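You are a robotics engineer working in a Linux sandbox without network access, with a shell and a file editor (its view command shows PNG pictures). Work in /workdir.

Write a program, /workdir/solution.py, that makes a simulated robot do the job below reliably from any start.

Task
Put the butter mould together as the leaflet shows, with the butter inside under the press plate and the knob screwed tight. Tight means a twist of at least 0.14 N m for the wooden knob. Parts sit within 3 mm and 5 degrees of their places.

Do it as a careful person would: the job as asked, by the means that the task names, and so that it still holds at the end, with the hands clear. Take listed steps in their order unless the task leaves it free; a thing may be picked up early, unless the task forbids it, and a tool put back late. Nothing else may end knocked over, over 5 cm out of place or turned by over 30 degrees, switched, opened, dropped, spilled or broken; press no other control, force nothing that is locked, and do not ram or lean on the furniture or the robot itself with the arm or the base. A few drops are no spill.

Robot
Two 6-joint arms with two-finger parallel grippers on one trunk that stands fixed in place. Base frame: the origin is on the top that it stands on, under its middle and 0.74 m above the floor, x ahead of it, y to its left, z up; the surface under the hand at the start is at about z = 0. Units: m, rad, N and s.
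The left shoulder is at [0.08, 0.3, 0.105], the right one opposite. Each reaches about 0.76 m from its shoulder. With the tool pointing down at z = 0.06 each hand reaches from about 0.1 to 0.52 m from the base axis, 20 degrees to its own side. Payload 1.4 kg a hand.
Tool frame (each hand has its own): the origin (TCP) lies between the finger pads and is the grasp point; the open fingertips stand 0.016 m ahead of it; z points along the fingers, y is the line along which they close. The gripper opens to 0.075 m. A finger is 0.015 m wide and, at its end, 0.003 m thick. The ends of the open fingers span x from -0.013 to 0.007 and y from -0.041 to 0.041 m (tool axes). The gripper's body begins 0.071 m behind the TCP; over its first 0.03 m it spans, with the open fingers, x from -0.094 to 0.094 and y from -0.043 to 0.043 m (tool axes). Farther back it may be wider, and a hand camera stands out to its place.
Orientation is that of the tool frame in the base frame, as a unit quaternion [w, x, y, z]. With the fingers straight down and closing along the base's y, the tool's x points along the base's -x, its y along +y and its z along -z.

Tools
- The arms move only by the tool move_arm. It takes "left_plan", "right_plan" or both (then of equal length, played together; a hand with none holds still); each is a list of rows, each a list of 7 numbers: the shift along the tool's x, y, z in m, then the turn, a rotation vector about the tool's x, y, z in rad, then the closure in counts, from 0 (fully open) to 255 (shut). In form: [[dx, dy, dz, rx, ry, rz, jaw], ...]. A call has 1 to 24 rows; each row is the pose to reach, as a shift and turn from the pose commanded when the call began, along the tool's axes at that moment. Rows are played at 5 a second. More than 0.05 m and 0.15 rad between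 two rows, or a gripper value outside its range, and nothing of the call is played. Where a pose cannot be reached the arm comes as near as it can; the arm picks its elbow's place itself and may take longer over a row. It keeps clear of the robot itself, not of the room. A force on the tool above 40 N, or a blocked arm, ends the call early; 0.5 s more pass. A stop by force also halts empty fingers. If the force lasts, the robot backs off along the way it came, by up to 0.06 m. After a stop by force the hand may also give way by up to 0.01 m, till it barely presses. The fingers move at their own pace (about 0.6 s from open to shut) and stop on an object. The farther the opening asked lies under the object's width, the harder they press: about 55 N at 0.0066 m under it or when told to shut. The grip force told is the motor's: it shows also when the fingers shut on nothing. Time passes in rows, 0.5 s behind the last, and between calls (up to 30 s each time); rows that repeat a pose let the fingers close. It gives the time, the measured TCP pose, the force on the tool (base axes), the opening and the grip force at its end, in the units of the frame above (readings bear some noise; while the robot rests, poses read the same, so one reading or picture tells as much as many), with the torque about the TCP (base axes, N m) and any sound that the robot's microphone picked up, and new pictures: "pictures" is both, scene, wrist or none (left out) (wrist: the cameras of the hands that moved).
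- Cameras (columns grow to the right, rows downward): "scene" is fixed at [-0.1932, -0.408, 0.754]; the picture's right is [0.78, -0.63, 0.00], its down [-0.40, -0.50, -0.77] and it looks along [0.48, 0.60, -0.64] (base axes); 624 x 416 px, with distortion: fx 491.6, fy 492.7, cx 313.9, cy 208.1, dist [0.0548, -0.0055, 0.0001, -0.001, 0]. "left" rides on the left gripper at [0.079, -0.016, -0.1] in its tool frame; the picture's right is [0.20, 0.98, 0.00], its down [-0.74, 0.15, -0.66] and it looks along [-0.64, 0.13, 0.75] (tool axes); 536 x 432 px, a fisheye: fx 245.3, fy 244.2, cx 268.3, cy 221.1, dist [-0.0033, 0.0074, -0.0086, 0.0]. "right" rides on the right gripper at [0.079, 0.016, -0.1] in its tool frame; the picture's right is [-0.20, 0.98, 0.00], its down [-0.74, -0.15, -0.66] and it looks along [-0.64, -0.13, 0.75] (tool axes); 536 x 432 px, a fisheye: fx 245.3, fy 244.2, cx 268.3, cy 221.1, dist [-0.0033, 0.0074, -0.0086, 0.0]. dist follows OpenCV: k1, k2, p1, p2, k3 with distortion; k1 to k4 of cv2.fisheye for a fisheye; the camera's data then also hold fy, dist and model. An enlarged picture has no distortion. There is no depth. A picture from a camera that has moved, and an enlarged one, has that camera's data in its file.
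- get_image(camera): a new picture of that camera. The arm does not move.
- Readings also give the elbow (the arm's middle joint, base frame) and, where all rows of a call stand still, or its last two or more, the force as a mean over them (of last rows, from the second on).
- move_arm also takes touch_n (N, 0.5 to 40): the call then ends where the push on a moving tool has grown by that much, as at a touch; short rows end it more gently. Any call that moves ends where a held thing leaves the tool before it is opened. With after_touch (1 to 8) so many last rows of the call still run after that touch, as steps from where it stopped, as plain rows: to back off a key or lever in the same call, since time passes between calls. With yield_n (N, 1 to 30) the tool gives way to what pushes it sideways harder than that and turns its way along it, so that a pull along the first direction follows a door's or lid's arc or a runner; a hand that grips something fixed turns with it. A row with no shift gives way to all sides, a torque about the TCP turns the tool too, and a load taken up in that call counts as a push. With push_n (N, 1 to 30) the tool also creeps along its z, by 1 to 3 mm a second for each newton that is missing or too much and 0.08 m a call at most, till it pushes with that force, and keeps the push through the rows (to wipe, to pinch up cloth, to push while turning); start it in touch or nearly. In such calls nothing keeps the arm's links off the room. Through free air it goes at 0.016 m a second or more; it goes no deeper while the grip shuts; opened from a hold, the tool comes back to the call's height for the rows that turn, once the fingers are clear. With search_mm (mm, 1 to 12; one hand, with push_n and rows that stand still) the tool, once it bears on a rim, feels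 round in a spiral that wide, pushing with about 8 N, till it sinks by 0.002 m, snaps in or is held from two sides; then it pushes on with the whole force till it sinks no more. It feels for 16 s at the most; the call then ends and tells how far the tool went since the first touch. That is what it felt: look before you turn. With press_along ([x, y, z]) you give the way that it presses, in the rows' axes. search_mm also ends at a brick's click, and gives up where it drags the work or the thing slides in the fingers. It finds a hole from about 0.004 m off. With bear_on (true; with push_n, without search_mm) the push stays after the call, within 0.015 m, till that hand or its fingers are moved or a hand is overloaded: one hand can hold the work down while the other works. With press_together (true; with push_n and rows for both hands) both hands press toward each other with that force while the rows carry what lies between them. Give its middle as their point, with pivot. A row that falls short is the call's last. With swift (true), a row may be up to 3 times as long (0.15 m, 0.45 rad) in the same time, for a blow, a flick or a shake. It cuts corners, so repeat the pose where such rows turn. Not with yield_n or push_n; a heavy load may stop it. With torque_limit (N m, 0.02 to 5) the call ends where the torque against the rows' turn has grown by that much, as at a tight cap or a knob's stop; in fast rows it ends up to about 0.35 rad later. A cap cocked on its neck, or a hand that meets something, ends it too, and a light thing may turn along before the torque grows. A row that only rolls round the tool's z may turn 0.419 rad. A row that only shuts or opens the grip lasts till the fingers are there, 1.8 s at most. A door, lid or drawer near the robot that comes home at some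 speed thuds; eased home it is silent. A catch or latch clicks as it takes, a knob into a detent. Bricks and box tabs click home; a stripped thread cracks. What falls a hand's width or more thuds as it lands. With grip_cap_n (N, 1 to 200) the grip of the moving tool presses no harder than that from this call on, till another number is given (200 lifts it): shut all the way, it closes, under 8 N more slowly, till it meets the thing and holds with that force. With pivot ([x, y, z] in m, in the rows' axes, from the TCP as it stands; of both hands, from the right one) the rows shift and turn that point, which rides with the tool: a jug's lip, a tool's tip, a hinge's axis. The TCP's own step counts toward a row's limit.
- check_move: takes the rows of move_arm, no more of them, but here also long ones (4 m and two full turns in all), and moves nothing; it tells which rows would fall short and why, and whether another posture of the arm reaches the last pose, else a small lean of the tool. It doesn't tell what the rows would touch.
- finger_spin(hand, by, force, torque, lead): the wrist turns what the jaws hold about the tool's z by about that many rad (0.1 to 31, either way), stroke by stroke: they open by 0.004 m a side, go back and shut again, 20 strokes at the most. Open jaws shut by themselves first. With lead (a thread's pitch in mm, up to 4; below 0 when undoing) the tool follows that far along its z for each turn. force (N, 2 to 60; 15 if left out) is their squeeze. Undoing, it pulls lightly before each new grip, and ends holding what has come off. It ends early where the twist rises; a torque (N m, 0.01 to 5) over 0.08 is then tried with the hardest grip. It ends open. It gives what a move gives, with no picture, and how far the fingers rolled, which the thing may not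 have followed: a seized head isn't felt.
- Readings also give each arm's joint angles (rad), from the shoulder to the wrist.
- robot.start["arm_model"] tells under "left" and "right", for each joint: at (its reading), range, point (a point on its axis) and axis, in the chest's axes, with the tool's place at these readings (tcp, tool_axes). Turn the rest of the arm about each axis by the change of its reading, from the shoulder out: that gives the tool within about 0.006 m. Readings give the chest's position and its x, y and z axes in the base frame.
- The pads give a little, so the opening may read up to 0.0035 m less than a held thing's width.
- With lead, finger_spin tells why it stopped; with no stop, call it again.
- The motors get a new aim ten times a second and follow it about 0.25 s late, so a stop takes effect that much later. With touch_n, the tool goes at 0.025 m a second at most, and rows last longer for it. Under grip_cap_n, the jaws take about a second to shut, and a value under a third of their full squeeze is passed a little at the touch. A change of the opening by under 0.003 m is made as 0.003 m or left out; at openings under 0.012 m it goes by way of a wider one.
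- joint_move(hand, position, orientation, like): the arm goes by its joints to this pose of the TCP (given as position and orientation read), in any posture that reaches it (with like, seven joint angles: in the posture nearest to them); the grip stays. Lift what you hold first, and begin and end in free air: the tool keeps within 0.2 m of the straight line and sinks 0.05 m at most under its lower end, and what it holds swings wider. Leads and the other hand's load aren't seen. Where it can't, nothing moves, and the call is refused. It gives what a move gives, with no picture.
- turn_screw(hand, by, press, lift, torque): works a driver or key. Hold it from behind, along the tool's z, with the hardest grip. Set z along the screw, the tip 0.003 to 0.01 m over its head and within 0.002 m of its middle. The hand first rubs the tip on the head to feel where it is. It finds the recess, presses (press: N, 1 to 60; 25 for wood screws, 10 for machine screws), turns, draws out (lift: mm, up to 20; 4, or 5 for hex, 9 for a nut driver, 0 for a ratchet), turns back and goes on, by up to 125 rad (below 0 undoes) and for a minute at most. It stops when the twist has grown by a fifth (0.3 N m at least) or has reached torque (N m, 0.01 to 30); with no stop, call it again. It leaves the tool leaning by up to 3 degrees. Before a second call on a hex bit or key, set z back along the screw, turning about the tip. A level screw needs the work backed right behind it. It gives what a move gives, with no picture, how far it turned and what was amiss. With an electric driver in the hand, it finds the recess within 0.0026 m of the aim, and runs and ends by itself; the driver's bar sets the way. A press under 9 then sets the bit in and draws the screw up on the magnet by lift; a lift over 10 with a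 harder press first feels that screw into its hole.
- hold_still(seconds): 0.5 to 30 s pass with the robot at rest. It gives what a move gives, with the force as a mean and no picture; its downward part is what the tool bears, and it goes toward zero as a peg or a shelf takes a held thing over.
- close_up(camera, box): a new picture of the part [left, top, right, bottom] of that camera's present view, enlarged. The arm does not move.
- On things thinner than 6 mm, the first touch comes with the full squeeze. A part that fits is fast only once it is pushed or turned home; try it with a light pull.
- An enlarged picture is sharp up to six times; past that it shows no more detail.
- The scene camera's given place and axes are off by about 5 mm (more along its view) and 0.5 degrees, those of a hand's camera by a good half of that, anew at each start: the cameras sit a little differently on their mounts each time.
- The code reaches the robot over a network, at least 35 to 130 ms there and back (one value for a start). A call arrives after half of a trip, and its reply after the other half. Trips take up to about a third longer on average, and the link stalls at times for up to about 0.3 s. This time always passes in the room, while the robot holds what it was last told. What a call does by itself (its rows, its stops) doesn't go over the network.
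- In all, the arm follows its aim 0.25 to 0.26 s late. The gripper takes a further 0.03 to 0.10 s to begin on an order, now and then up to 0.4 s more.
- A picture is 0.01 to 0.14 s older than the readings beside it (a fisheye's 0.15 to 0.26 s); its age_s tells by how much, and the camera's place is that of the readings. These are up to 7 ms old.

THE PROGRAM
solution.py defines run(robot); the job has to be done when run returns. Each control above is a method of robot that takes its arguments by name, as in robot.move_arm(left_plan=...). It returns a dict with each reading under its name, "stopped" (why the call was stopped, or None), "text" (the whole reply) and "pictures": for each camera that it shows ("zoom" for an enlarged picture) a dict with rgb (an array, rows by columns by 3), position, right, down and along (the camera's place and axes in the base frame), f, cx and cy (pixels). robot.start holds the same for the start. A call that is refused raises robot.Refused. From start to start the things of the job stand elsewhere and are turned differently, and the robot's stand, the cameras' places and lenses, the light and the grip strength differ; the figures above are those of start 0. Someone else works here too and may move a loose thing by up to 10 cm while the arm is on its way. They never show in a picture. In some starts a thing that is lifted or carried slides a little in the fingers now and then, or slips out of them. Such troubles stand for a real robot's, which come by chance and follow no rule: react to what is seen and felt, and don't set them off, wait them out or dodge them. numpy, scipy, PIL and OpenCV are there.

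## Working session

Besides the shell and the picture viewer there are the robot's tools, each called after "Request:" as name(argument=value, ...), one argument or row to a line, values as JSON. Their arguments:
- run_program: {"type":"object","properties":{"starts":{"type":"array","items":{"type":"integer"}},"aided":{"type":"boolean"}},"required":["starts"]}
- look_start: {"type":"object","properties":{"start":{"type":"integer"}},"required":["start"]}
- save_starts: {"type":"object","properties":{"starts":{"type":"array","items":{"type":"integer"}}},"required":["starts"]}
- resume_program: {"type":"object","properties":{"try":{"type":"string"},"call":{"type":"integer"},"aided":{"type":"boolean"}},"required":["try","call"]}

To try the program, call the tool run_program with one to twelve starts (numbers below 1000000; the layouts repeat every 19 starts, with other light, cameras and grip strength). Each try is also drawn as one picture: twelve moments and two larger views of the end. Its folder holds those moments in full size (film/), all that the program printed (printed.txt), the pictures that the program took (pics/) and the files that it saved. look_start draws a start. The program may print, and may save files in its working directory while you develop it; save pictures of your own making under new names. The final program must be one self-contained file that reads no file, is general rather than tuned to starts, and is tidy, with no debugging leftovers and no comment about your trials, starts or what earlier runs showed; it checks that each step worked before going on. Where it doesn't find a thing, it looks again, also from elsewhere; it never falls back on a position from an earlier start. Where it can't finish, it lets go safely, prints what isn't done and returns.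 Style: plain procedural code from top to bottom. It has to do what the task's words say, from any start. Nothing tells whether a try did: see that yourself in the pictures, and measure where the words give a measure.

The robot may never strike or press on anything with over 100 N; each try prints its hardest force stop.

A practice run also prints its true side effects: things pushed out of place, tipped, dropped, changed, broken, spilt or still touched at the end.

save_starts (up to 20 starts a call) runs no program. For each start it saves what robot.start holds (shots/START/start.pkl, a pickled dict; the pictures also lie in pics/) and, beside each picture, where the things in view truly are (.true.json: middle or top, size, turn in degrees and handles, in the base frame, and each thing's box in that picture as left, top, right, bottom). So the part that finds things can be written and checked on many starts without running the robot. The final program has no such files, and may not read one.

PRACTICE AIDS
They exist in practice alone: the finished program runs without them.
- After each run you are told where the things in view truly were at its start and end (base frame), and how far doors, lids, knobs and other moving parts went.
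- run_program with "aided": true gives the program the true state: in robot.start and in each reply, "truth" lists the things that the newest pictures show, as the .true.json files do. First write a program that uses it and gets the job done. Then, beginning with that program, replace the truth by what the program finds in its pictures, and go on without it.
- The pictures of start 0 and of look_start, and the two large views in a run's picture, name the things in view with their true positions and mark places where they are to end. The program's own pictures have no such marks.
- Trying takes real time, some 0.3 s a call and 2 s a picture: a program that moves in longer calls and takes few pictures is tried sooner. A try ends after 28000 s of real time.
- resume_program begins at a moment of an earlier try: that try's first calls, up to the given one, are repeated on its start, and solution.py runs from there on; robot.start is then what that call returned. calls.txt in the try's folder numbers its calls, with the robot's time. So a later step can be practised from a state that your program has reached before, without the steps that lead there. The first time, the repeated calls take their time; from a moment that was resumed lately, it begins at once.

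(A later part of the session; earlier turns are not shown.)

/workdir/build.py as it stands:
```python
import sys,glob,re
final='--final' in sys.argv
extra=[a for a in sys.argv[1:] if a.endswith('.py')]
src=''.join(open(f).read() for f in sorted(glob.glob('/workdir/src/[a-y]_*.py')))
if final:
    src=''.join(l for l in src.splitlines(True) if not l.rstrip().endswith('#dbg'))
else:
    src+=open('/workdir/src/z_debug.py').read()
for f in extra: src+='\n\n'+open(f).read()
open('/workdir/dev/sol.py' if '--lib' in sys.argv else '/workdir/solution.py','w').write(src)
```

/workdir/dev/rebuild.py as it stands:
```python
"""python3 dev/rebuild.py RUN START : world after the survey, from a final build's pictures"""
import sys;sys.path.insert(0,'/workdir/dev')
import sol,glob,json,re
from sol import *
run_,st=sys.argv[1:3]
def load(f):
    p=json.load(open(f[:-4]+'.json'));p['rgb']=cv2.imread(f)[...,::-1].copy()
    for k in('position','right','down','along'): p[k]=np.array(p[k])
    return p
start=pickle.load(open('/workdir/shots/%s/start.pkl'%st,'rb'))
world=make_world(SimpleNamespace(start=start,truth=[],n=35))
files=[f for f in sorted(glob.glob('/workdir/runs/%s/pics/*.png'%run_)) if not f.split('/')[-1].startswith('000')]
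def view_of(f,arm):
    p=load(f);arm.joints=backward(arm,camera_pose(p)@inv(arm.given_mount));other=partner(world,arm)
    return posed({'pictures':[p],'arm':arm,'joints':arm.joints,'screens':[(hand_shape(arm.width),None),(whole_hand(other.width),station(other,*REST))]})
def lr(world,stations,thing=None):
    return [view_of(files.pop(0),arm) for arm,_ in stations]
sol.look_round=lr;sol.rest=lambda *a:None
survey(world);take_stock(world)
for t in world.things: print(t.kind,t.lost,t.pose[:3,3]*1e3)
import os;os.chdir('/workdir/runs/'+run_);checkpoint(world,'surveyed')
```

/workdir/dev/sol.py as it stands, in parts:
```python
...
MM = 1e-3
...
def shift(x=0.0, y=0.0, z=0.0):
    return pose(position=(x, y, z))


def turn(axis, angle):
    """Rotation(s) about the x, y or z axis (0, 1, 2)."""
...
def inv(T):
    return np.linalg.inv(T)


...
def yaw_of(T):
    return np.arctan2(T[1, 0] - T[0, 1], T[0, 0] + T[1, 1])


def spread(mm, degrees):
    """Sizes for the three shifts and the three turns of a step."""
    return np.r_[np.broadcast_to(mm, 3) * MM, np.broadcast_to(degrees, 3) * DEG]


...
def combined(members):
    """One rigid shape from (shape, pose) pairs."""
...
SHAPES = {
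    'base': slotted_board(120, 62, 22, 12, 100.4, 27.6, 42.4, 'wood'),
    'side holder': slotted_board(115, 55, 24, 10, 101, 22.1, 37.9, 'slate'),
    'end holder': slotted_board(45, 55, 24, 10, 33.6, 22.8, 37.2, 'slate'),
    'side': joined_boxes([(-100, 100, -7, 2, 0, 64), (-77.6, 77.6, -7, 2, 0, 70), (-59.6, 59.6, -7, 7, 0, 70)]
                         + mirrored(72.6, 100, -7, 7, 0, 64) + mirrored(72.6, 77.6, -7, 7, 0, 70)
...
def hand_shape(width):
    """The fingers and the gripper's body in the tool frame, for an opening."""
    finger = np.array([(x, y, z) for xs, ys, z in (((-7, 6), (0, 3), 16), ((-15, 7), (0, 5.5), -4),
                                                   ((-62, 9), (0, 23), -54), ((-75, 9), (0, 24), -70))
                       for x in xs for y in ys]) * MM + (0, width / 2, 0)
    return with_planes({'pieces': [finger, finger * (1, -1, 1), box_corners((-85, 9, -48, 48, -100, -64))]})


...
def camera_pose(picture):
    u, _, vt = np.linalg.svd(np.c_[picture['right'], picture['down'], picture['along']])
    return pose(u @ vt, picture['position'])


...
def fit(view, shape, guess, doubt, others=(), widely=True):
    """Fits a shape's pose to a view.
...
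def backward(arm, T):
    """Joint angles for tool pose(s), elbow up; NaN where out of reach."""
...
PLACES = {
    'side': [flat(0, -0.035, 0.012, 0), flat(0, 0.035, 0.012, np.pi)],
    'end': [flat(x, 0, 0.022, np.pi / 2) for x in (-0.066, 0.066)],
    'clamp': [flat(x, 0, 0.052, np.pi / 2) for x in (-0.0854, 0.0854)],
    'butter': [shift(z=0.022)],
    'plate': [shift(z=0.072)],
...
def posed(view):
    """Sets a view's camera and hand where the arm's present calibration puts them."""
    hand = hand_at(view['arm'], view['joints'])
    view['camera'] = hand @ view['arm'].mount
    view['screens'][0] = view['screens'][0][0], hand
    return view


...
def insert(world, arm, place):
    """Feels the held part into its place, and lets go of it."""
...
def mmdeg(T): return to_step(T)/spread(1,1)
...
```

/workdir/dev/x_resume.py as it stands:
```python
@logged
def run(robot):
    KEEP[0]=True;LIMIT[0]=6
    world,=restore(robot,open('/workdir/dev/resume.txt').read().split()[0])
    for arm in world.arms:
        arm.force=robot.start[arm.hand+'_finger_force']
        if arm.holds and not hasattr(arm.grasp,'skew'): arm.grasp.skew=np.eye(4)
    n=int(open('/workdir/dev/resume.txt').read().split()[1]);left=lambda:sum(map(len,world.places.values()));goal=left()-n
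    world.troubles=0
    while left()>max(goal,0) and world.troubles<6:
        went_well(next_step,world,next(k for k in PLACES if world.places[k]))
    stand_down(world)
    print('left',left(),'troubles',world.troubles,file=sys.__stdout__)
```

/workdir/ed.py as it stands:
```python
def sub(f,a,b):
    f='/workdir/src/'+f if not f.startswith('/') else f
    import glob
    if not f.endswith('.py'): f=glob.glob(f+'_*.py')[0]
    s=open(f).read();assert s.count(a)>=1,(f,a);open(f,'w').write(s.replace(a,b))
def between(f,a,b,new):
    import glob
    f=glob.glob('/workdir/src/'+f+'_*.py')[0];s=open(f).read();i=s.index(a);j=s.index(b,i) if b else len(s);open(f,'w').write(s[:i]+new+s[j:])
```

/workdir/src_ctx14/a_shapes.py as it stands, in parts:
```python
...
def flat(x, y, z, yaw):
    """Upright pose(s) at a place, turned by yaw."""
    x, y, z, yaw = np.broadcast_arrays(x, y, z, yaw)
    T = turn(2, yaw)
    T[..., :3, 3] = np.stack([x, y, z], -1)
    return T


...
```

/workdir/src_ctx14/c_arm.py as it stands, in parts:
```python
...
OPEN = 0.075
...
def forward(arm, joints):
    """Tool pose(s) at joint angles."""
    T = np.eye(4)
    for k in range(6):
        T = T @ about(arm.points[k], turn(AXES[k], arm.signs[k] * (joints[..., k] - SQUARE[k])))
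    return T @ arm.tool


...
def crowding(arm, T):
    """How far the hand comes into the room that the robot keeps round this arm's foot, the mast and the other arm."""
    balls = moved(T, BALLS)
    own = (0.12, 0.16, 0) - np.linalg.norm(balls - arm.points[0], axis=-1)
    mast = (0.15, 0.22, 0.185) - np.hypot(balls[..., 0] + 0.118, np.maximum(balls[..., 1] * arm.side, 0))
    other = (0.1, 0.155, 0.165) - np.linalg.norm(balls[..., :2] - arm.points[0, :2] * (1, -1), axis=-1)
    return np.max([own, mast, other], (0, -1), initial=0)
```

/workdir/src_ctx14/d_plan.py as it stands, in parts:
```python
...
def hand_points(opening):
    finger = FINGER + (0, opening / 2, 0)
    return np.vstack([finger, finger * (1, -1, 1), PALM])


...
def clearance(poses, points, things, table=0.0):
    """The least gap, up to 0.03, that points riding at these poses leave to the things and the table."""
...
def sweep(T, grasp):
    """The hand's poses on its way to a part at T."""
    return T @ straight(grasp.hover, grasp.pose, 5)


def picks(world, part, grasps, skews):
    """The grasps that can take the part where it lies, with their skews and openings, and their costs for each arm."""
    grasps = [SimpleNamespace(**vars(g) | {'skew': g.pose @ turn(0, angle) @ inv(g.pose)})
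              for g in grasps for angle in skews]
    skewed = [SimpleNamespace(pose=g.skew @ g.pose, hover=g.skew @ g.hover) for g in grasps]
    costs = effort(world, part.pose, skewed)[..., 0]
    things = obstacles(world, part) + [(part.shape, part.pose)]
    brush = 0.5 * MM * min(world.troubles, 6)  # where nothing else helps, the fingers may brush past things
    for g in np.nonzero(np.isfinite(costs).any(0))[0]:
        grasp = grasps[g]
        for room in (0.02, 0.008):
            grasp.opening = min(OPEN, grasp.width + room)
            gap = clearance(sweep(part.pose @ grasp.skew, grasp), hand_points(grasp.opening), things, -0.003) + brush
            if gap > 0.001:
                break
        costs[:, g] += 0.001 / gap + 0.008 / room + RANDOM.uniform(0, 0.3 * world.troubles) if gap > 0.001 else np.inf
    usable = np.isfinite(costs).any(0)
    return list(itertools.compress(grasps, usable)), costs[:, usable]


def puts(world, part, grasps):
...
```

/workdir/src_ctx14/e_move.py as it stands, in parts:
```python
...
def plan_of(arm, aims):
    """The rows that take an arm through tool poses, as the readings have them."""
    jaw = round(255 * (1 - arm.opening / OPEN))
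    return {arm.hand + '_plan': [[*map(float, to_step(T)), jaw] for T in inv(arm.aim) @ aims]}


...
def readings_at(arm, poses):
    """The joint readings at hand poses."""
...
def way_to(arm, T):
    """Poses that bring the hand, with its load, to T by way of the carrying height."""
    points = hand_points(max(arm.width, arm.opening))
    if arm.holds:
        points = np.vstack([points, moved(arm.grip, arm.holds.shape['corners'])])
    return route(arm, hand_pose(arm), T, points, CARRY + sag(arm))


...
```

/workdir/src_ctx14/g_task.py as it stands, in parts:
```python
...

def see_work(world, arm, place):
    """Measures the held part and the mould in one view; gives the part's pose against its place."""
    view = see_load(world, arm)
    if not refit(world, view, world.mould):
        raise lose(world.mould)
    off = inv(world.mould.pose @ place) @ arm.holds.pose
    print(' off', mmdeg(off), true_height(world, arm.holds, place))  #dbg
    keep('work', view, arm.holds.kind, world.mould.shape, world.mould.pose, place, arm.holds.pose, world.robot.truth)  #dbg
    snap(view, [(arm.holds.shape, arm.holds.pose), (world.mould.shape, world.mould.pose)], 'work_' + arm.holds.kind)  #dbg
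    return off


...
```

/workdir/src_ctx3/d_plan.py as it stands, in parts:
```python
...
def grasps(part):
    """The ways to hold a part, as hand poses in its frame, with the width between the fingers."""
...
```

```bash
cd /workdir; grep -h "TRIAL knob" runs/0[4-9]*/full.txt | wc -l; for f in runs/0[4-9]*/full.txt; do grep -A6 "TRIAL knob" $f | grep -E "TRIAL knob|INSPECT knob" | sed "s|^|${f:5:12} |" ; done | sed -e 's/TRIAL knob/T/' -e 's/INSPECT knob/   I/' -e "s/[('\)]//g" | cut -c1-100 | grep " T " | tail -90
```

```text
82
040_start32/ T True 7.6 [-1.1 -0.3  7.4 -0.3 -0.3 -0.2] [true 7, 0]
040_start34/ T True 7.9 [ 0.8 -0.3  7.6 -0.7 -0.4 -0.1] [true 7, 0]
040_start35/ T True 6.8 [ 0.6 -0.8  6.7 -0.  -0.4  0.1] [true 7, 0]
058_start38/ T True 7.1 [ 1.6 -0.2  7.  -0.4 -0.1  0.2] []
058_start39/ T True 7.5 [-0.2 -0.2  7.4  0.3 -0.3  0.3] []
058_start40/ T True 7.4 [0.2 0.9 7.4 0.3 0.  0.2] []
058_start41/ T True 6.6 [ 0.  -0.2  6.4 -0.2 -0.4  0.1] []
058_start42/ T True 6.6 [ 2.  -0.   6.4 -0.2 -0.5 -0.3] []
058_start43/ T True 7.8 [ 0.7  0.2  7.4 -1.  -0.5  0.3] []
059_start44/ T True 7.8 [ 1.9  0.1  7.6 -0.   0.4  0.1] []
059_start45/ T True 7.3 [-0.7 -0.1  7.2 -0.3  0.1 -0.1] []
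059_start46/ T True 7.5 [ 0.3  0.1  7.3  0.4 -0.5 -0. ] []
059_start47/ T True 7.5 [ 0.3 -0.6  7.4 -0.4  0.2  0.1] []
059_start48/ T True 8.3 [-0.8 -0.9  8.2 -0.2 -0.3  0. ] []
059_start48/ T False 18.0 [-0.1 -1.6 17.8 -0.4  0.5  0.2] []
059_start48/ T False 18.2 [-1.4 -0.8 18.  -0.   0.6 -0. ] []
059_start48/ T False 18.0 [-3.3  0.1 17.9 -0.3  0.4  0.1] []
059_start48/ T False 18.2 [-4.   0.5 18.  -0.1  0.5 -0.6] []
059_start48/ T False 18.5 [-4.   0.3 18.3  0.1  0.7 -0.4] []
059_start48/ T False 18.1 [-4.2 -0.1 18.   0.2  0.3 -0.4] []
059_start48/ T True 6.1 [ 0.4  0.6  6.   0.2  0.3 -0.1] []
059_start48/ T True 5.8 [ 0.2  1.   5.7  0.3  0.5 -0.3] []
059_start48/ T True 3.9 [0.6 0.7 3.8 0.3 0.3 0.2] []
059_start48/ T True 4.2 [-0.2 -2.1  4.2  0.3  0.   0.1] []
059_start48/ T True 5.4 [-0.6 -0.7  5.3 -0.1  0.2 -0.2] []
059_start49/ T False 10.8 [-1.6  0.2 10.2  1.5 -1.5  0.9] []
059_start49/ T True 9.0 [ 1.8 -0.6  8.6  0.1  1.1  0.2] []
059_start50/ T True 7.8 [ 0.7 -0.4  7.6 -0.5 -0.4 -0.2] []
059_start51/ T True 6.4 [ 1.5 -0.9  6.3  0.   0.4 -0.3] []
059_start52/ T True 8.0 [ 0.9 -0.7  8.   0.2  0.  -0. ] []
059_start53/ T True 7.8 [ 0.9 -0.2  7.7 -0.3 -0.4  0.2] []
059_start54/ T True 7.4 [ 0.3 -0.7  7.3 -0.6  0.2  0.3] []
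059_start55/ T True 9.0 [-0.5  0.2  8.8 -0.2  0.8 -0.3] []
064_start56/ T True 6.8 [-0.1 -0.1  6.7 -0.  -0.3 -0.1] []
064_start57/ T True 7.2 [ 1.2  0.2  7.  -0.8  0.1  0.1] []
064_start58/ T True 7.7 [ 0.2 -0.2  7.6  0.3  0.2  0.1] []
064_start59/ T True 7.2 [ 0.3  0.6  7.1  0.1 -0.   0.3] []
064_start60/ T True 7.1 [ 0.6 -1.7  7.1 -0.1  0.   0.6] []
064_start61/ T True 7.0 [ 1.1 -1.9  7.  -0.2 -0.3  0. ] []
064_start62/ T True 8.1 [-1.2 -0.9  8.  -0.3  0.6 -0.1] []
064_start63/ T True 7.4 [-0.1  0.4  7.1 -0.8 -0.6 -0.2] []
064_start64/ T True 8.6 [-0.1  0.1  8.5 -0.1 -0.3 -0.1] []
064_start65/ T False 11.6 [ 1.  -1.4 11.4  0.3 -0.7  0. ] []
064_start65/ T True 8.2 [-0.3 -0.   8.1  0.3 -0.2  0.1] []
064_start66/ T True 7.4 [-0.6  0.2  7.2 -0.8 -0.2  0.2] []
064_start67/ T True 8.0 [-0.5 -0.7  8.   0.   0.1 -0. ] []
077_start68/ T True 8.6 [-0.1 -0.   8.5  0.2 -0.3 -0. ] []
077_start69/ T True 8.2 [-0.  -1.3  8.   0.3  0.7 -0.1] []
077_start70/ T True 7.5 [-0.2 -0.7  7.4  0.3  0.6 -0. ] []
077_start71/ T True 7.6 [ 0.8 -0.9  7.4  0.4 -0.7  0.1] []
077_start72/ T True 6.6 [-0.4 -0.7  6.4 -0.6  0.1 -0.2] []
077_start73/ T True 7.2 [ 0.2 -0.9  7.1 -0.2  0.1  0.3] []
077_start74/ T True 7.7 [ 0.2  0.1  7.5  0.4  0.4 -0.3] []
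077_start75/ T True 7.0 [ 0.4  0.2  6.9  0.  -0.6 -0.2] []
077_start76/ T True 6.9 [ 0.7 -0.4  6.6 -0.4 -0.6 -0.1] []
077_start77/ T True 6.9 [ 1.2 -0.8  6.8  0.3 -0.3 -0.2] []
077_start78/ T True 6.9 [-0.2  0.6  6.8 -0.   0.2 -0. ] []
077_start79/ T True 7.4 [-0.2 -0.7  7.2 -0.  -0.9  0. ] []
078_start80/ T True 7.2 [-0.1 -0.2  7.1  0.2  0.2 -0.2] []
078_start81/ T True 7.2 [ 0.3 -0.9  7.1  0.4 -0.  -0.1] []
078_start82/ T True 7.2 [ 0.7 -0.4  7.1 -0.1 -0.3  0.3] []
078_start83/ T True 7.5 [-0.4  0.6  7.4  0.1 -0.  -0. ] []
078_start84/ T True 7.1 [-0.7  0.9  7.1  0.  -0.  -0. ] []
078_start85/ T True 6.6 [ 0.2 -1.3  6.5  0.   0.4  0. ] []
078_start86/ T True 7.7 [0.5 0.4 7.6 0.2 0.3 0.2] []
078_start87/ T False 12.4 [ 3.5  3.4 12.1  0.1 -1.   0.5] []
078_start87/ T False 12.2 [ 2.2  2.2 12.1 -0.1 -0.5  0.3] []
078_start87/ T True 9.1 [ 0.2 -0.4  8.5  1.8 -1.2  0.4] []
078_start88/ T True 7.7 [-0.5 -0.5  7.5  0.2  0.5  0.1] []
078_start89/ T True 7.6 [-0.8 -0.8  7.6 -0.1 -0.   0. ] []
078_start90/ T True 8.0 [-0.3 -0.5  7.8  0.7 -0.3  0.4] []
078_start91/ T True 7.3 [-0.4 -0.   7.2 -0.5  0.3 -0. ] []
080_start95/ T True 6.8 [ 0.7 -0.6  6.7 -0.4 -0.3 -0.3] []
080_start96/ T True 7.2 [ 0.1 -0.9  7.1 -0.2 -0.  -0. ] []
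087_start0/f T True 7.1 [ 0.1  0.3  7.   0.1 -0.4 -0. ] [true 7, 0]
087_start1/f T True 6.9 [-1.  -0.1  6.8  0.2  0.2  0.1] [true 7, 0]
087_start2/f T True 7.0 [ 1.8 -1.5  6.9  0.2  0.4 -0.1] [true 7, 0]
087_start3/f T True 7.6 [ 0.7 -1.7  7.5 -0.2 -0.3  0. ] [true 8, 0]
087_start4/f T True 6.9 [ 0.7 -0.1  6.9 -0.1 -0.1 -0.1] [true 7, 0]
087_start5/f T True 7.0 [-0.  -0.1  7.   0.1  0.4 -0. ] [true 7, 0]
087_start6/f T True 6.9 [ 0.5 -1.   6.8  0.1 -0.2 -0.3] [true 7, 0]
087_start7/f T True 6.5 [ 0.6 -0.4  6.4  0.2  0.2 -0.1] [true 7, 0]
```

```bash
cd /workdir; python3 build.py --lib; cp final_v3.py solution.py; cd dev; python3 rebuild.py 105_start129 129 | tail -15; cat > t_knob.py <<'E'
import sys;sys.path.insert(0,'/workdir/dev')
import sol,glob,json,re
from sol import *
class U(pickle.Unpickler):
    def find_class(s,m,n): return getattr(sol,n) if m in('<run_path>','__main__') else super().find_class(m,n)
def load(f):
    p=json.load(open(f[:-4]+'.json'));p['rgb']=cv2.imread(f)[...,::-1].copy()
    for k in('position','right','down','along'): p[k]=np.array(p[k])
    return p
n,world=U(open('../runs/105_start129/surveyed.pkl','rb')).load()
arm=world.arms[0];P='../runs/105_start129/pics/'
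box=combined([(SHAPES['base'],np.eye(4))]+[(SHAPES[k],T) for k in('side','end','clamp') for T in PLACES[k]])
def view_of(k,w):
    p=load(P+'%d_left.png'%k);arm.joints=backward(arm,camera_pose(p)@inv(arm.given_mount))
    return posed({'pictures':[p,load(P+'%d_zoom.png'%(k+1)),load(P+'%d_zoom.png'%(k+2))],'arm':arm,'joints':arm.joints,'screens':[(hand_shape(w),None)]})
whole=combined([(box,np.eye(4)),(SHAPES['plate'],shift(z=.072))])
for k,h in((int(glob.glob(P+'4[01]?_left.png') and 500),21),(504,16),(510,9),(515,None)):
    v=view_of(k,.031 if h else .042);M=world.mould.pose
    K=M@shift(z=.092+(h or 0)*MM);others=[]
    if h:
        f=fit(v,SHAPES['knob'],K,spread(4,2));f=fit(v,SHAPES['knob'],f['pose'],spread(2,1));K=f['pose'];others=[(SHAPES['knob'],K)]
    m=fit(v,whole,M,spread((3,3,1.5),(.5,.5,1.3)),others);M=m['pose']
    pl=fit(v,SHAPES['plate'],M@shift(z=.072),spread((1,1,3),(.5,.5,.7)),others+[(box,M)])
    print(k,'mould %.2f'%m['match'],mmdeg(inv(world.mould.pose)@M),'plate %.2f %d'%(pl['match'],pl['count']),mmdeg(inv(M@shift(z=.072))@pl['pose']), 'knob',mmdeg(inv(M@shift(z=.092))@K)[:3] if h else '')
E
python3 t_knob.py
```

```text
base False [254.4 281.7   0. ]
side holder False [333.4 555.1   0. ]
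end holder False [488.2 373.8   0. ]
butter False [472.8  12.5   4. ]
knob False [ 238.3 -126.7    0. ]
plate False [ 435.4 -187.4   -0. ]
clamp False [345.6 123.9   0. ]
clamp False [332.6  47.8   0. ]
side False [363.2 558.8  10. ]
side False [303.7 551.3  10. ]
end False [505.4 349.2  10. ]
end False [471.1 398.4  10. ]
dish False [472.8  12.5   0. ]
CHECKPOINT surveyed 35
500 mould 0.46 [-0.6 -0.7  1.1 -0.4 -0.2  0.1] plate 0.48 174 [ 1.8  0.  -1.5  0.1  0.3 -0.1] knob [ 0.6 -0.1 20. ]
504 mould 0.46 [-0.6 -0.   0.9 -0.5 -0.2 -0. ] plate 0.43 169 [ 0.6 -0.  -1.6  0.1 -0.1  0. ] knob [ 0.1 -0.8 15. ]
510 mould 0.45 [-0.9 -0.4  0.9 -0.4  0.1  0.1] plate 0.38 213 [-1.6 -0.2 -3.6  0.6 -0.2 -0. ] knob [2.2 1.6 8.8]
515 mould 0.47 [-0.2 -0.4  1.3 -0.1 -0.1  0.2] plate 0.57 289 [-1.6 -0.3 -1.9 -0.1  0.4 -0.1] knob 
```

```bash
cd /workdir; ls runs/*/k*_work.pkl 2>/dev/null | cut -d/ -f2 | uniq -c | tr '\n' ' ' | cut -c1-1500; echo; ls runs/*/v*_work_knob.jpg | cut -d/ -f2 | uniq -c | wc -l; for f in runs/*/v*_work_knob.jpg; do k=$(echo $f | sed 's|/v\([0-9]*\)_work_knob.jpg|/k\1_work.pkl|'); [ -f $k ] && echo $k; done | cut -d/ -f2 | uniq -c | tr '\n' ' '; cat dev/x_stats.py; df -h . | tail -1
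```

```text
      3 076_start57      42 077_start68      45 077_start69      34 077_start70      41 077_start71      34 077_start72      43 077_start73      30 077_start74      41 077_start75      51 077_start76      49 077_start77      42 077_start78      32 077_start79      34 078_start80      28 078_start81      38 078_start82      28 078_start83      32 078_start84      36 078_start85      29 078_start86      40 078_start87      28 078_start88      31 078_start89      31 078_start90      36 078_start91      36 080_start95      38 080_start96       3 086_start96       3 088_start3       3 093_start111       6 095_start15 

85
      4 077_start68       3 077_start69       3 077_start70       3 077_start71       3 077_start72       3 077_start73       3 077_start74       3 077_start75       3 077_start76       3 077_start77       3 077_start78       3 077_start79       3 078_start80       3 078_start81       3 078_start82       3 078_start83       3 078_start84       3 078_start85       3 078_start86       7 078_start87       3 078_start88       3 078_start89       3 078_start90       3 078_start91       3 080_start95       3 080_start96 real_run=run
@logged
def run(robot):
    KEEP[0]=True;LIMIT[0]=5
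    real_run(robot)
    print(open('full.txt').read().splitlines()[-1],file=sys.__stdout__)
/dev/vda        252G   35G   48G  42% /
```

Request:
save_starts(
  starts=[116,117,118,119,120,121,122,123,124,125,126,127,128,130,131,132],
)

```text
shots/116: start.pkl, pics/000_scene.true.json, pics/000_right.true.json, pics/000_left.true.json
shots/117: start.pkl, pics/000_scene.true.json, pics/000_right.true.json, pics/000_left.true.json
shots/118: start.pkl, pics/000_scene.true.json, pics/000_right.true.json, pics/000_left.true.json
shots/119: start.pkl, pics/000_scene.true.json, pics/000_right.true.json, pics/000_left.true.json
shots/120: start.pkl, pics/000_scene.true.json, pics/000_right.true.json, pics/000_left.true.json
shots/121: start.pkl, pics/000_scene.true.json, pics/000_right.true.json, pics/000_left.true.json
shots/122: start.pkl, pics/000_scene.true.json, pics/000_right.true.json, pics/000_left.true.json
shots/123: start.pkl, pics/000_scene.true.json, pics/000_right.true.json, pics/000_left.true.json
shots/124: start.pkl, pics/000_scene.true.json, pics/000_right.true.json, pics/000_left.true.json
shots/125: start.pkl, pics/000_scene.true.json, pics/000_right.true.json, pics/000_left.true.json
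shots/126: start.pkl, pics/000_scene.true.json, pics/000_right.true.json, pics/000_left.true.json
shots/127: start.pkl, pics/000_scene.true.json, pics/000_right.true.json, pics/000_left.true.json
shots/128: start.pkl, pics/000_scene.true.json, pics/000_right.true.json, pics/000_left.true.json
shots/130: start.pkl, pics/000_scene.true.json, pics/000_right.true.json, pics/000_left.true.json
shots/131: start.pkl, pics/000_scene.true.json, pics/000_right.true.json, pics/000_left.true.json
shots/132: start.pkl, pics/000_scene.true.json, pics/000_right.true.json, pics/000_left.true.json
```

```bash
cd /workdir/dev; cat > t_sink.py <<'E'
import sys;sys.path.insert(0,'/workdir/dev')
import sol,glob,re
from sol import *
class U(pickle.Unpickler):
    def find_class(s,m,n): return getattr(sol,n) if m in('<run_path>','__main__') else super().find_class(m,n)
box=combined([(SHAPES['base'],np.eye(4))]+[(SHAPES[k],T) for k in('side','end','clamp') for T in PLACES[k]])
runs=sorted({f.split('/')[2] for f in glob.glob('../runs/0[78]*/v*_work_knob.jpg')})[int(sys.argv[1])::2]
for r in runs:
    out=[]
    for f in sorted(glob.glob('../runs/%s/v*_work_knob.jpg'%r)):
        k=re.sub(r'/v(\d+)_work_knob.jpg',r'/k\1_work.pkl',f)
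        try: v,kind,shape,M,place,K,tr=U(open(k,'rb')).load()
        except FileNotFoundError: continue
        G=M@place@shift(z=-.02);G=G@turn(2,-yaw_of(place))
        pl=fit(v,SHAPES['plate'],G,spread((1,1,3),(.5,.5,.7)),[(SHAPES['knob'],K),(box,M)])
        p=mmdeg(inv(G)@pl['pose']);kn=mmdeg(inv(G@shift(z=.02))@K)
        out.append('[%.2f p %4.1f %4.1f %4.1f k %4.1f %4.1f %4.1f]'%(pl['match'],*p[:3],*kn[:3]))
    if out: print(r[-2:],*out,flush=True)
E
(python3 t_sink.py 0 > /tmp/a.txt & python3 t_sink.py 1 > /tmp/b.txt; wait); cat /tmp/a.txt /tmp/b.txt | sort
```

```text
68 [0.71 p  0.4 -0.0 -0.3 k  2.2 -0.7 15.0] [0.73 p -0.8 -0.2  2.5 k -2.3 -0.7 10.7] [0.64 p -0.8 -0.1  4.9 k -1.0 -0.3 13.3] [0.70 p  1.2  0.1  0.2 k -0.1 -0.0  8.5]
69 [0.77 p  0.1 -0.7 -0.5 k -2.2  0.3 18.4] [0.79 p  0.0 -0.7 -0.4 k  0.1 -0.0 16.3] [0.76 p  1.1 -0.7 -0.4 k  1.3 -0.0  8.0]
70 [0.80 p  1.6 -0.2 -1.2 k -1.5  0.5 21.0] [0.81 p  1.5 -0.2 -1.2 k -0.5  1.4 16.5] [0.74 p  0.2  0.9 -1.3 k -0.1  0.7  7.4]
71 [0.56 p  0.2 -0.1 -0.1 k -0.5 -0.9 20.8] [0.57 p  0.2 -0.7  0.2 k  0.9 -0.8 16.0] [0.59 p  0.9 -0.4 -0.2 k  1.1  0.4  7.4]
72 [0.42 p  1.3  0.1  0.0 k  1.2 -0.6 20.0] [0.42 p  1.3  0.1  0.0 k  0.6 -0.2 16.7] [0.48 p  0.5  0.5 -2.0 k  0.6  0.5  6.4]
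73 [0.56 p -0.5  0.3 -1.0 k -0.8  0.4 23.4] [0.60 p -0.7 -0.0 -0.6 k -1.2 -1.2 16.4] [0.57 p -1.2  0.1 -1.1 k -0.9  0.1  7.1]
74 [0.65 p -0.1 -0.3 -0.6 k  1.3  0.5 21.3] [0.69 p -0.0 -0.2 -0.6 k -1.1 -1.5 15.6] [0.66 p  0.1  0.1 -0.9 k  0.1  0.2  7.5]
75 [0.58 p  0.0 -1.0  3.5 k  0.2 -1.7 21.5] [0.60 p -0.1 -0.9  2.5 k -0.5 -0.6 15.0] [0.60 p -0.1 -0.4  0.9 k  0.1  0.5  6.9]
76 [0.64 p -0.1 -0.2 -0.8 k -3.7 -3.5 20.2] [0.67 p  0.6  0.4 -0.1 k  0.0  1.6 16.6] [0.65 p  0.8 -0.8 -1.8 k  0.7 -0.4  6.6]
77 [0.60 p  0.1 -0.7 -0.7 k  0.8 -0.6 21.6] [0.61 p  1.5  2.9  5.5 k  0.4  0.5 14.0] [0.67 p  1.3  2.2  4.2 k -0.3 -1.4  6.8]
78 [0.54 p -0.6 -0.1 -0.7 k -1.9  1.6 19.6] [0.53 p -0.8 -0.1 -0.6 k  0.3 -0.2 17.4] [0.57 p -0.6 -0.1 -1.2 k -0.6  0.1  6.8]
79 [0.48 p  0.1 -1.1 -0.9 k  1.9 -0.5 21.5] [0.63 p  0.0 -0.1 -0.0 k  1.4  2.2 16.6] [0.54 p  0.7 -0.3 -1.2 k  0.6 -0.4  7.2]
80 [0.71 p  0.1 -0.6  0.6 k -1.3 -0.6 20.9] [0.71 p  0.2 -0.3  0.3 k  0.0  0.9 16.3] [0.71 p  0.2 -0.5 -0.5 k  0.1 -0.2  7.1]
81 [0.58 p -2.0  0.1 -0.3 k  0.8 -0.4 20.2] [0.56 p  0.1  0.1 -0.1 k -0.9  1.2 16.0] [0.51 p  0.0  1.0 -0.8 k  0.1  1.0  7.1]
82 [0.69 p -0.2 -0.2 -1.2 k  1.7 -0.3 21.2] [0.69 p -0.2 -0.1 -1.0 k -0.3  0.3 15.5] [0.64 p  0.8 -0.2 -1.6 k  0.8 -0.1  7.1]
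83 [0.59 p  0.8  0.0 -1.8 k -1.5 -0.3 23.4] [0.55 p  0.7  0.0 -1.7 k -0.3 -0.5 15.2] [0.51 p -0.4  0.2 -2.3 k -0.7  0.2  7.4]
84 [0.65 p  0.6 -0.9  0.9 k -0.0 -1.0 21.9] [0.70 p  0.7  0.1 -0.7 k  0.1  1.1 16.7] [0.69 p -0.8  0.5 -1.5 k -1.2  0.1  7.1]
85 [0.61 p  1.6 -0.2 -0.8 k  1.5  2.3 23.8] [0.65 p  1.6  0.1 -0.2 k  0.2  0.5 15.7] [0.71 p -0.1 -0.7 -0.7 k -0.4 -1.3  6.5]
86 [0.66 p  0.5  0.1 -0.8 k  1.2 -2.2 21.5] [0.68 p  0.5 -0.0 -0.7 k -0.6  0.2 15.3] [0.68 p  0.9  0.2 -0.6 k  0.7 -0.1  7.6]
87 [0.66 p -0.4  0.1 -0.4 k  0.2 -3.7 20.3] [0.72 p -0.9  0.0 -0.4 k -1.6  1.2 19.4] [0.73 p -0.4 -0.1 -0.3 k  3.5  3.4 12.1] [0.71 p -0.1 -0.2 -0.6 k  0.6 -0.5 13.8] [0.74 p -0.2 -0.1 -0.3 k  2.2  2.2 12.1] [0.73 p -0.2 -0.1 -0.3 k  0.3  3.2 16.6] [0.72 p  0.9  0.4  0.3 k  0.2 -0.4  8.5]
88 [0.74 p -1.3 -0.1 -1.1 k  0.9 -1.8 21.6] [0.74 p -1.3 -0.1 -1.0 k  1.4 -0.1 16.6] [0.70 p -0.4 -0.6 -0.9 k -0.3 -0.6  7.5]
89 [0.75 p  1.6  0.1 -1.3 k -0.9  0.8 19.7] [0.74 p  1.6  0.1 -1.2 k  0.3  0.6 16.7] [0.68 p  0.5  1.2 -1.2 k  0.4  1.1  7.6]
90 [0.57 p -2.4 -1.4  0.9 k -1.5 -4.4 19.7] [0.61 p -0.6  0.2 -0.1 k  1.6 -0.8 15.9] [0.56 p -0.1 -1.2  0.3 k  0.1 -0.5  7.8]
91 [0.50 p  1.7  0.3  0.8 k  0.7 -1.3 20.7] [0.49 p  1.8  0.3  0.8 k  0.8  0.9 16.4] [0.40 p  0.7 -0.0 -0.9 k  0.4 -0.1  7.2]
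95 [0.75 p -0.9 -0.2 -0.6 k -2.7 -1.1 20.0] [0.75 p -1.0 -0.1 -0.4 k  2.0  2.3 16.6] [0.68 p  1.2 -0.6 -1.0 k  0.7 -0.6  6.7]
96 [0.53 p  0.2  2.3  5.2 k -0.5  2.1 21.8] [0.54 p  0.4  1.7  4.3 k -0.1  1.9 12.8] [0.58 p -0.9  1.9  3.8 k -0.6 -0.7  7.1]
```

```bash
cd /workdir; cat dev/x_self2.py; echo ------; head -30 dev/t_self4.py; echo -----; grep -h -i "would meet\|fall short" runs/*/full.txt runs/*/printed.txt 2>/dev/null | cut -c1-330 | sed 's/[0-9.]\+/N/g' | sort | uniq -c | sort -rn | head -12; grep -l "would meet" runs/0[789]*/printed.txt runs/0[789]*/full.txt runs/1*/printed.txt | while read f; do echo -n "$(echo $f | cut -d/ -f2):$(grep -c 'stopped: the arm would meet' $f) "; done; echo; sed -n 285,400p runs/105_start133/calls.txt | awk '{printf "%s:%s:%s ", $1,$2,substr($4,1,3)}'
```

```text
def run(robot):
    world=make_world(robot);rng=np.random.default_rng(2);out=[]
    t0=time.time()
    for arm in world.arms: rest(world,arm)
    for arm in world.arms:
        follow(world,arm,way_to(arm,station(arm,-0.7,0.3,0.14)))
        n=0
        while n<900:
            T=shift(rng.uniform(0.07,0.3),-arm.side*rng.uniform(-0.2,0.3),rng.uniform(0.01,0.2))
            lean=rng.uniform(0,1.1);d=rng.uniform(0,2*np.pi)
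            T=T@turn(2,d)@turn(1,lean)@turn(2,rng.uniform(0,2*np.pi))@DOWN
            if slack(arm,T)<0.03: continue
            q=backward(arm,T)
            if moved(T,hand_points(0.03))[:,2].min()<-0.002 or crowding(arm,T)>0: continue
            path=forward(arm,np.linspace(arm.joints,q,7)[1:])
            rows=[[*map(float,to_step(P)),0] for P in inv(arm.aim)@path]
            try: c=robot.check_move(**{arm.hand+'_plan':rows})
            except robot.Refused as e: n+=1;continue
            out.append((arm.hand,q,T,c['text']));n+=1
        rest(world,arm)
    pickle.dump((out,world.arms),open('self.pkl','wb'))
    print(sum('meet' in o[3] for o in out),len(out),time.time()-t0, list(c.keys()))
------
import sys;sys.path.insert(0,'/workdir/dev')
from sol import *
from scipy.optimize import minimize
np.set_printoptions(precision=3)
out,arms=pickle.load(open('/workdir/runs/085_start96/self.pkl','rb'))
y=np.array(['meet' in o[3] for o in out]);Ts=np.array([o[2] for o in out]);q=np.array([o[1] for o in out])
A=[arms[HANDS.index(o[0])] for o in out]
side=np.array([a.side for a in A])
print('wrist in tool',moved(inv(arms[0].tool),arms[0].points[5]))
balls=np.array([(0.082, 0, -0.096), (-0.031, 0, -0.053),(-0.044,0,-0.17)])
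P=moved(Ts,balls)[...,:2]*np.c_[side*0+1,side][:,None]
def D(x):
    x=x/10
    dm=np.linalg.norm(P-(x[0],0),axis=-1)-x[1:4]
    do=np.linalg.norm(P-(0.06,-0.3),axis=-1)-x[4:7]
    return np.minimum(dm.min(1),do.min(1))
f=lambda x:np.minimum(np.logaddexp(0,np.where(y,1,-1)*D(x)/.006)*np.where(y,3,1),10+np.log1p(abs(D(x))*100)).sum()
r=minimize(f,np.array([0,.8,1,.8,1.3,1.3,1.3]),method='Powell');print(r.fun,r.x/10)
for name,x in (('fit',r.x),('plain',np.array([0,.8,1.1,1.1,1.4,1.6,1.6])),('same',np.array([0,1.2,1.6,1.2,1.2,1.6,1.2]))):
    d=D(x);print(name,[(m,int((y&(d>m)).sum()),int((~y&(d<m)).sum())) for m in (-.02,-.01,0,.01,.02,.03)],y.sum(),(~y).sum())
-----
     46 Trouble: a move was stopped: the arm would meet the robotN
     14 REACH N ["left hand out of reach, approached as far as the arm can: row N (row N: the arm would meet the robot's body; short by N m and N rad)"]
      8 N N left hand would fall short: row N (row N: the arm would meet the robot's body; short by N m and N rad; no clear posture reaches the last pose 
      3 N -N left hand would fall short: row N (row N: the arm would meet the robot's body; short by N m and N rad; no clear posture reaches the last pose 
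      3 CHECK right hand would fall short: row N, N, N, N, N, N, N, N, N, N, N, N, N, N (row N: the arm would meet the robot's body; short by N m and N rad; no clear posture reaches the last pose from here; it does with the tool turned by [N, N, N] rad about the base axes)
      2 REACH N ["right hand out of reach, approached as far as the arm can: row N (row N: the arm would meet the robot's body; short by N m and N rad)"]
      2 N N left hand would fall short: row N (row N: the arm would meet the robot's body; short by N m and N rad; another posture of the arm reaches the 
      2 CHECK right hand would fall short: row N, N, N, N, N, N (row N: the arm would meet the robot's body; short by N m and N rad; no clear posture reaches the last pose from here; it does with the tool turned by [N, N, N] rad about the base axes)
      1 {'stopped': None, 'text': 'left hand would fall short: row N (row N: joint N at its end (N is at the shoulder); short by N m and N rad; no clear posture reaches the last pose from here)', 'left hand would fall short': 'row N (row N: joint N at its end (N is at the shoulder); short by N m and N rad; no clear posture r
      1 ['left_position: [N, -N, N]', 'left_orientation: [N, N, -N, N]', 'left_wrist_force: [N, N, N]', 'left_ft_torque: [-N, N, -N]', 'left_width: N', 'left_finger_force: N', 'left_joint angles: [N, N, N, N, N, N, -N]', 'left_elbow: [N, N, N]', "
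      1 N -N left hand would fall short: row N (row N: the arm would meet the robot's body; short by N m and N rad; no clear posture reaches the last pose f
      1 MOVE N [   -N   -N    -N   -N   -N    N N ] None | clock: N right_position: [N, -N, N] right_orientation: [N, N, -N, N] right_wrist_force: [N, -N, N] right_ft_torque: [N, N, N] right_width: N right_finger_force: N right_joint angles: [-N, -N
079_start95:2 079_start96:10 082_start96:0 083_start96:0 089_start104:1 089_start114:2 077_start76:4 080_start95:1 086_start96:2 087_start0:2 105_start129:9 105_start131:1 105_start133:5 
285:512.8:get 286:512.8:clo 287:515.0:mov 288:515.0:get 289:515.1:clo 290:516.7:mov 291:518.5:mov 292:524.0:mov 293:527.2:mov 294:527.2:get 295:527.3:clo 296:527.4:clo 297:532.4:mov 298:532.4:get 299:532.5:clo 300:532.6:clo 301:537.1:mov 302:537.1:get 303:537.2:clo 304:537.3:clo 305:542.9:mov 306:543.0:get 307:543.1:clo 308:543.2:clo 309:545.7:mov 310:548.0:mov 311:548.0:get 312:548.1:clo 313:548.2:clo 314:552.5:mov 315:558.0:mov 316:560.8:mov 317:560.9:get 318:561.0:clo 319:563.3:mov 320:563.4:get 321:563.5:clo 322:564.9:mov 323:566.5:mov 324:568.3:mov 325:573.6:mov 326:573.6:get 327:573.7:clo 328:573.8:clo 329:578.2:mov 330:580.8:mov 331:582.0:mov 332:584.4:mov 333:590.0:mov 334:592.2:mov 335:597.7:mov 336:600.1:mov 337:600.1:get 338:600.2:clo 339:602.6:mov 340:602.7:get 341:602.8:clo 342:604.9:mov 343:606.6:mov 344:612.1:mov 345:613.9:mov 346:614.0:get 347:614.0:clo 348:614.1:clo 349:618.5:mov 350:618.6:get 351:618.7:clo 352:618.8:clo 353:625.2:mov 354:630.5:mov 355:633.3:mov 356:633.4:get 357:633.5:clo 358:633.6:clo 359:635.6:mov 360:637.8:mov 361:637.9:get 362:638.0:clo 363:638.1:clo 364:644.9:mov 365:648.3:mov 366:648.3:get 367:648.4:clo 368:652.3:mov 369:652.4:get 370:652.5:clo 371:654.6:mov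 372:654.7:get 373:654.8:clo 374:656.1:mov 375:657.3:mov 376:659.1:mov 377:664.6:mov 378:667.4:mov 379:667.4:get 380:667.5:clo 381:667.6:clo 382:671.9:mov 383:672.0:get 384:672.0:clo 385:672.1:clo 386:678.3:mov 387:679.9:mov 388:680.0:get 389:680.1:clo 390:680.1:clo 391:682.1:mov 392:684.4:mov 393:684.4:get 394:684.5:clo 395:684.6:clo 396:690.9:mov 397:695.9:mov 398:696.0:get 399:696.0:clo 400:696.1:clo 
```

View /workdir/runs/105_start133/film.png

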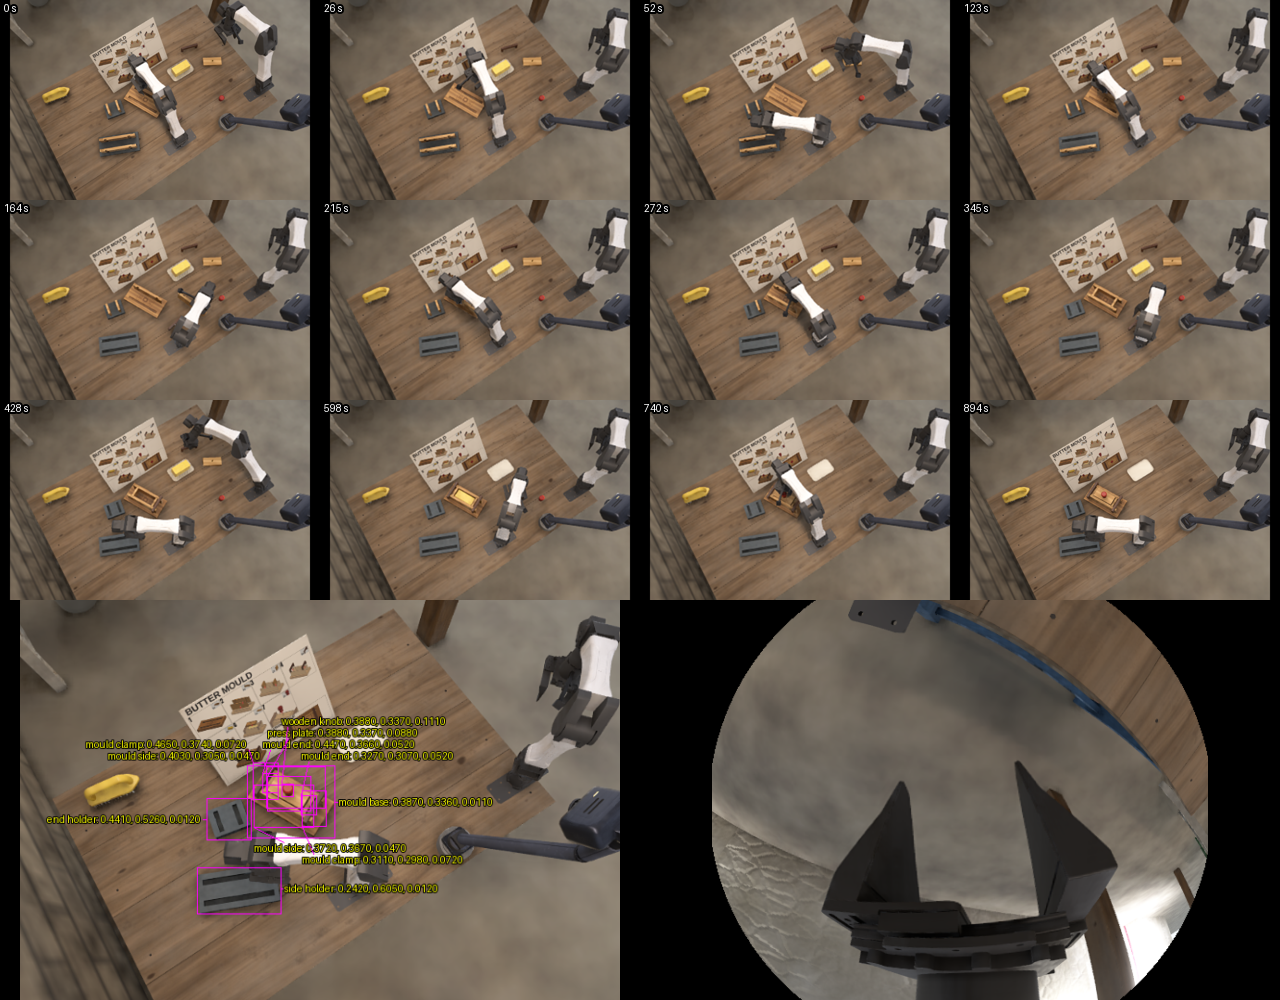

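```bash
cd /workdir; grep -n check runs/105_start133/calls.txt | awk '{printf "%s:%s ", $1,$2}'; echo; grep -n check runs/105_start131/calls.txt | awk '{printf "%s:%s ", $1,$2}'; echo; grep -n check runs/089_start114/calls.txt | awk '{printf "%s:%s ", $1,$2}'; echo; for r in 087_start0 080_start95; do grep -B7 -A4 "stopped: the arm would" runs/$r/full.txt | cut -c1-160; echo ======; done; ls runs/087_start0/*.pkl runs/080_start95/trouble*
```

```text
181:181:343.1 187:187:349.0 193:193:358.5 196:196:363.2 202:202:369.6 
192:192:356.0 
176:176:346.5 182:182:355.5 
INSPECT end 0.48 135 -0.1 [-0.  -0.9 -0.2  0.1  0.1 -0.1] [('true 0', 0)]
CHECKPOINT clamp2 194
pick clamp left pitch 0.5 width 0.014 
  refit clamp 0.55 0.49 266 [-1.1 -1.7  1.2  0.7 -0.3 -0.1]
  alike ['78']
REACH 11.3 ["left hand out of reach, approached as far as the arm can: row 5 (row 5: the arm would meet the robot's body; short by 0.004 m and 0.0 rad)"]
MEET left gone 13.5 short 11.3 from [ 58.3  -6.6 134.2  72.6 102.1 -17.9] to [ 57.8  -2.4 137.   66.5 101.7 -18.6] [155.2 237.3  47.5] crowd 0.007
Trouble: a move was stopped: the arm would meet the robot.
CHECKPOINT trouble199 199
ESCAPE 1 0 4
pick clamp left pitch 0.3 width 0.014 
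  refit clamp 0.56 0.50 265 [-0.1  0.5  0.1  0.1  0.3  0. ]
REACH 18.4 ["left hand out of reach, approached as far as the arm can: row 4 (row 4: the arm would meet the robot's body; short by 0.004 m and 0.0 rad)"]
MEET left gone 6.6 short 18.4 from [ 53.6 -17.5 136.3  70.9  99.  -24. ] to [ 53.8 -15.4 140.8  64.3  98.7 -24.1] [157.8 240.4  59.5] crowd 0.010
Trouble: a move was stopped: the arm would meet the robot.
CHECKPOINT trouble205 205
ESCAPE 1 0 4
pick clamp left pitch 0.7 width 0.014 
  refit clamp 0.52 0.47 266 [-0.3 -0.9 -0.3 -0.  -0.4  0.2]
======
INSPECT clamp 0.57 254 -0.8 [ 0.2 -0.2 -1.1 -0.1  0.4  0.3] []
CHECKPOINT clamp1 216
pick clamp left pitch 0.5 width 0.014 
  refit clamp 0.57 0.52 264 [-0.  -2.3  2.3  0.8  0.1  0.4]
  alike ['124']
REACH 9.4 ["left hand out of reach, approached as far as the arm can: row 6 (row 6: the arm would meet the robot's body; short by 0.007 m and 0.0 rad)"]
MEET left short 9.4 from [ 58.5  -5.8 133.9  72.3 102.2 -17.6] to [ 57.2  -2.6 137.1  66.2 101.6 -18.9] at [ 57.   -4.  135.7  68.4 101.8 -19.3] [157.5 238.5  4
Trouble: a move was stopped: the arm would meet the robot.
CHECKPOINT trouble220 220
pick clamp left pitch 0.7 width 0.014 
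  refit clamp 0.70 0.56 171 [-0.3 -0.8 -0.4 -1.2 -0.4 -0. ]
  refit clamp 0.73 0.16 266 [ 1.5 -2.8 -1.5 -3.   0.2  0.2]
======
runs/080_start95/trouble220.pkl
runs/087_start0/butter1.pkl
runs/087_start0/clamp1.pkl
runs/087_start0/clamp2.pkl
runs/087_start0/end1.pkl
runs/087_start0/end2.pkl
runs/087_start0/k013_seek.pkl
runs/087_start0/k014_seek.pkl
runs/087_start0/k065_seek.pkl
runs/087_start0/k066_seek.pkl
runs/087_start0/k071_seek.pkl
runs/087_start0/k072_seek.pkl
runs/087_start0/knob1.pkl
runs/087_start0/plate1.pkl
runs/087_start0/side1.pkl
runs/087_start0/side2.pkl
runs/087_start0/trouble199.pkl
runs/087_start0/trouble205.pkl
runs/087_start0/trouble346.pkl
runs/087_start0/trouble393.pkl
runs/087_start0/trouble93.pkl
```

```bash
cd /workdir; PYTHONPATH=. python3 - <<'E'
from ed import *
sub('d','''def picks(world, part, grasps, skews):''','''def permitted(world, arm, poses):
    """Whether the robot lets a hand go through poses, with a little to spare; it is asked where they lie near it."""
    if not crowding(arm, poses).any():
        return True
    spare = flat(*np.array([(1, 0, -1, 0), (0, 1, 0, -1)]) * 0.004 / (1 + world.troubles), 0, 0)
    try:
        way = way_to(arm, poses[0])
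        joints = readings_at(arm, np.vstack([way[::len(way) // 16 + 1], poses[[0, -1]], spare @ poses[-1]]))
    except Trouble:
        return False
    return 'would meet' not in world.robot.check_move(**plan_of(arm, forward(arm, joints)))['text']


def picks(world, part, grasps, skews):''')
sub('d','''        grasp = grasps[g]
        for room in (0.02, 0.008):
            grasp.opening = min(OPEN, grasp.width + room)
            gap = clearance(sweep(part.pose @ grasp.skew, grasp), hand_points(grasp.opening), things, -0.003) + brush
''','''        grasp = grasps[g]
        way = sweep(part.pose @ grasp.skew, grasp)
        for room in (0.02, 0.008):
            grasp.opening = min(OPEN, grasp.width + room)
            gap = clearance(way, hand_points(grasp.opening), things, -0.003) + brush
''')
sub('d','''if gap > 0.001 else np.inf
    usable =''','''if gap > 0.001 else np.inf
        for arm, cost in zip(world.arms, costs):
            if np.isfinite(cost[g]) and not permitted(world, arm, way):
                cost[g] = np.inf
    usable =''')
sub('g','''def see_work(world, arm, place):
    """Measures the held part and the mould in one view; gives the part's pose against its place."""
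''','''WALLS = combined([(SHAPES[kind], T) for kind in ('side', 'end', 'clamp') for T in PLACES[kind]])


def plate_sunk(world, view, knob, place):
    """By how much more than at a light touch the knob presses the plate down into the butter."""
    seat = world.mould.pose @ shift(*place[:2, 3]) @ PLACES['plate'][0]
    others = [(knob.shape, knob.pose), (WALLS, world.mould.pose)]
    found = fit(view, SHAPES['plate'], seat, spread((1, 1, 3), (0.5, 0.5, 0.7)), others)
    print(' plate', mmdeg(inv(seat) @ found['pose'])[:3], end='')  #dbg
    return max(0, (seat - found['pose'])[2, 3] - MM)


def see_work(world, arm, place):
    """Measures the held part and the mould in one view; gives the part's pose against its place."""
''')
sub('g','''    off = inv(world.mould.pose @ place) @ arm.holds.pose
    print(' off\'''','''    off = inv(world.mould.pose @ place) @ arm.holds.pose
    if arm.holds.kind == 'knob':
        off = shift(z=plate_sunk(world, view, arm.holds, place)) @ off
    print(' off\'''')
E
echo "087_start0/clamp2 2" > dev/resume.txt; python3 build.py dev/x_resume.py; grep CHECKPOINT runs/087_start0/full.txt | tr '\n' ' '
```

```text
CHECKPOINT side2 35 CHECKPOINT side1 63 CHECKPOINT trouble93 93 CHECKPOINT end2 138 CHECKPOINT end1 166 CHECKPOINT clamp2 194 CHECKPOINT trouble199 199 CHECKPOINT trouble205 205 CHECKPOINT clamp1 235 CHECKPOINT butter1 286 CHECKPOINT plate1 341 CHECKPOINT trouble346 346 CHECKPOINT trouble393 393 CHECKPOINT knob1 438 
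```

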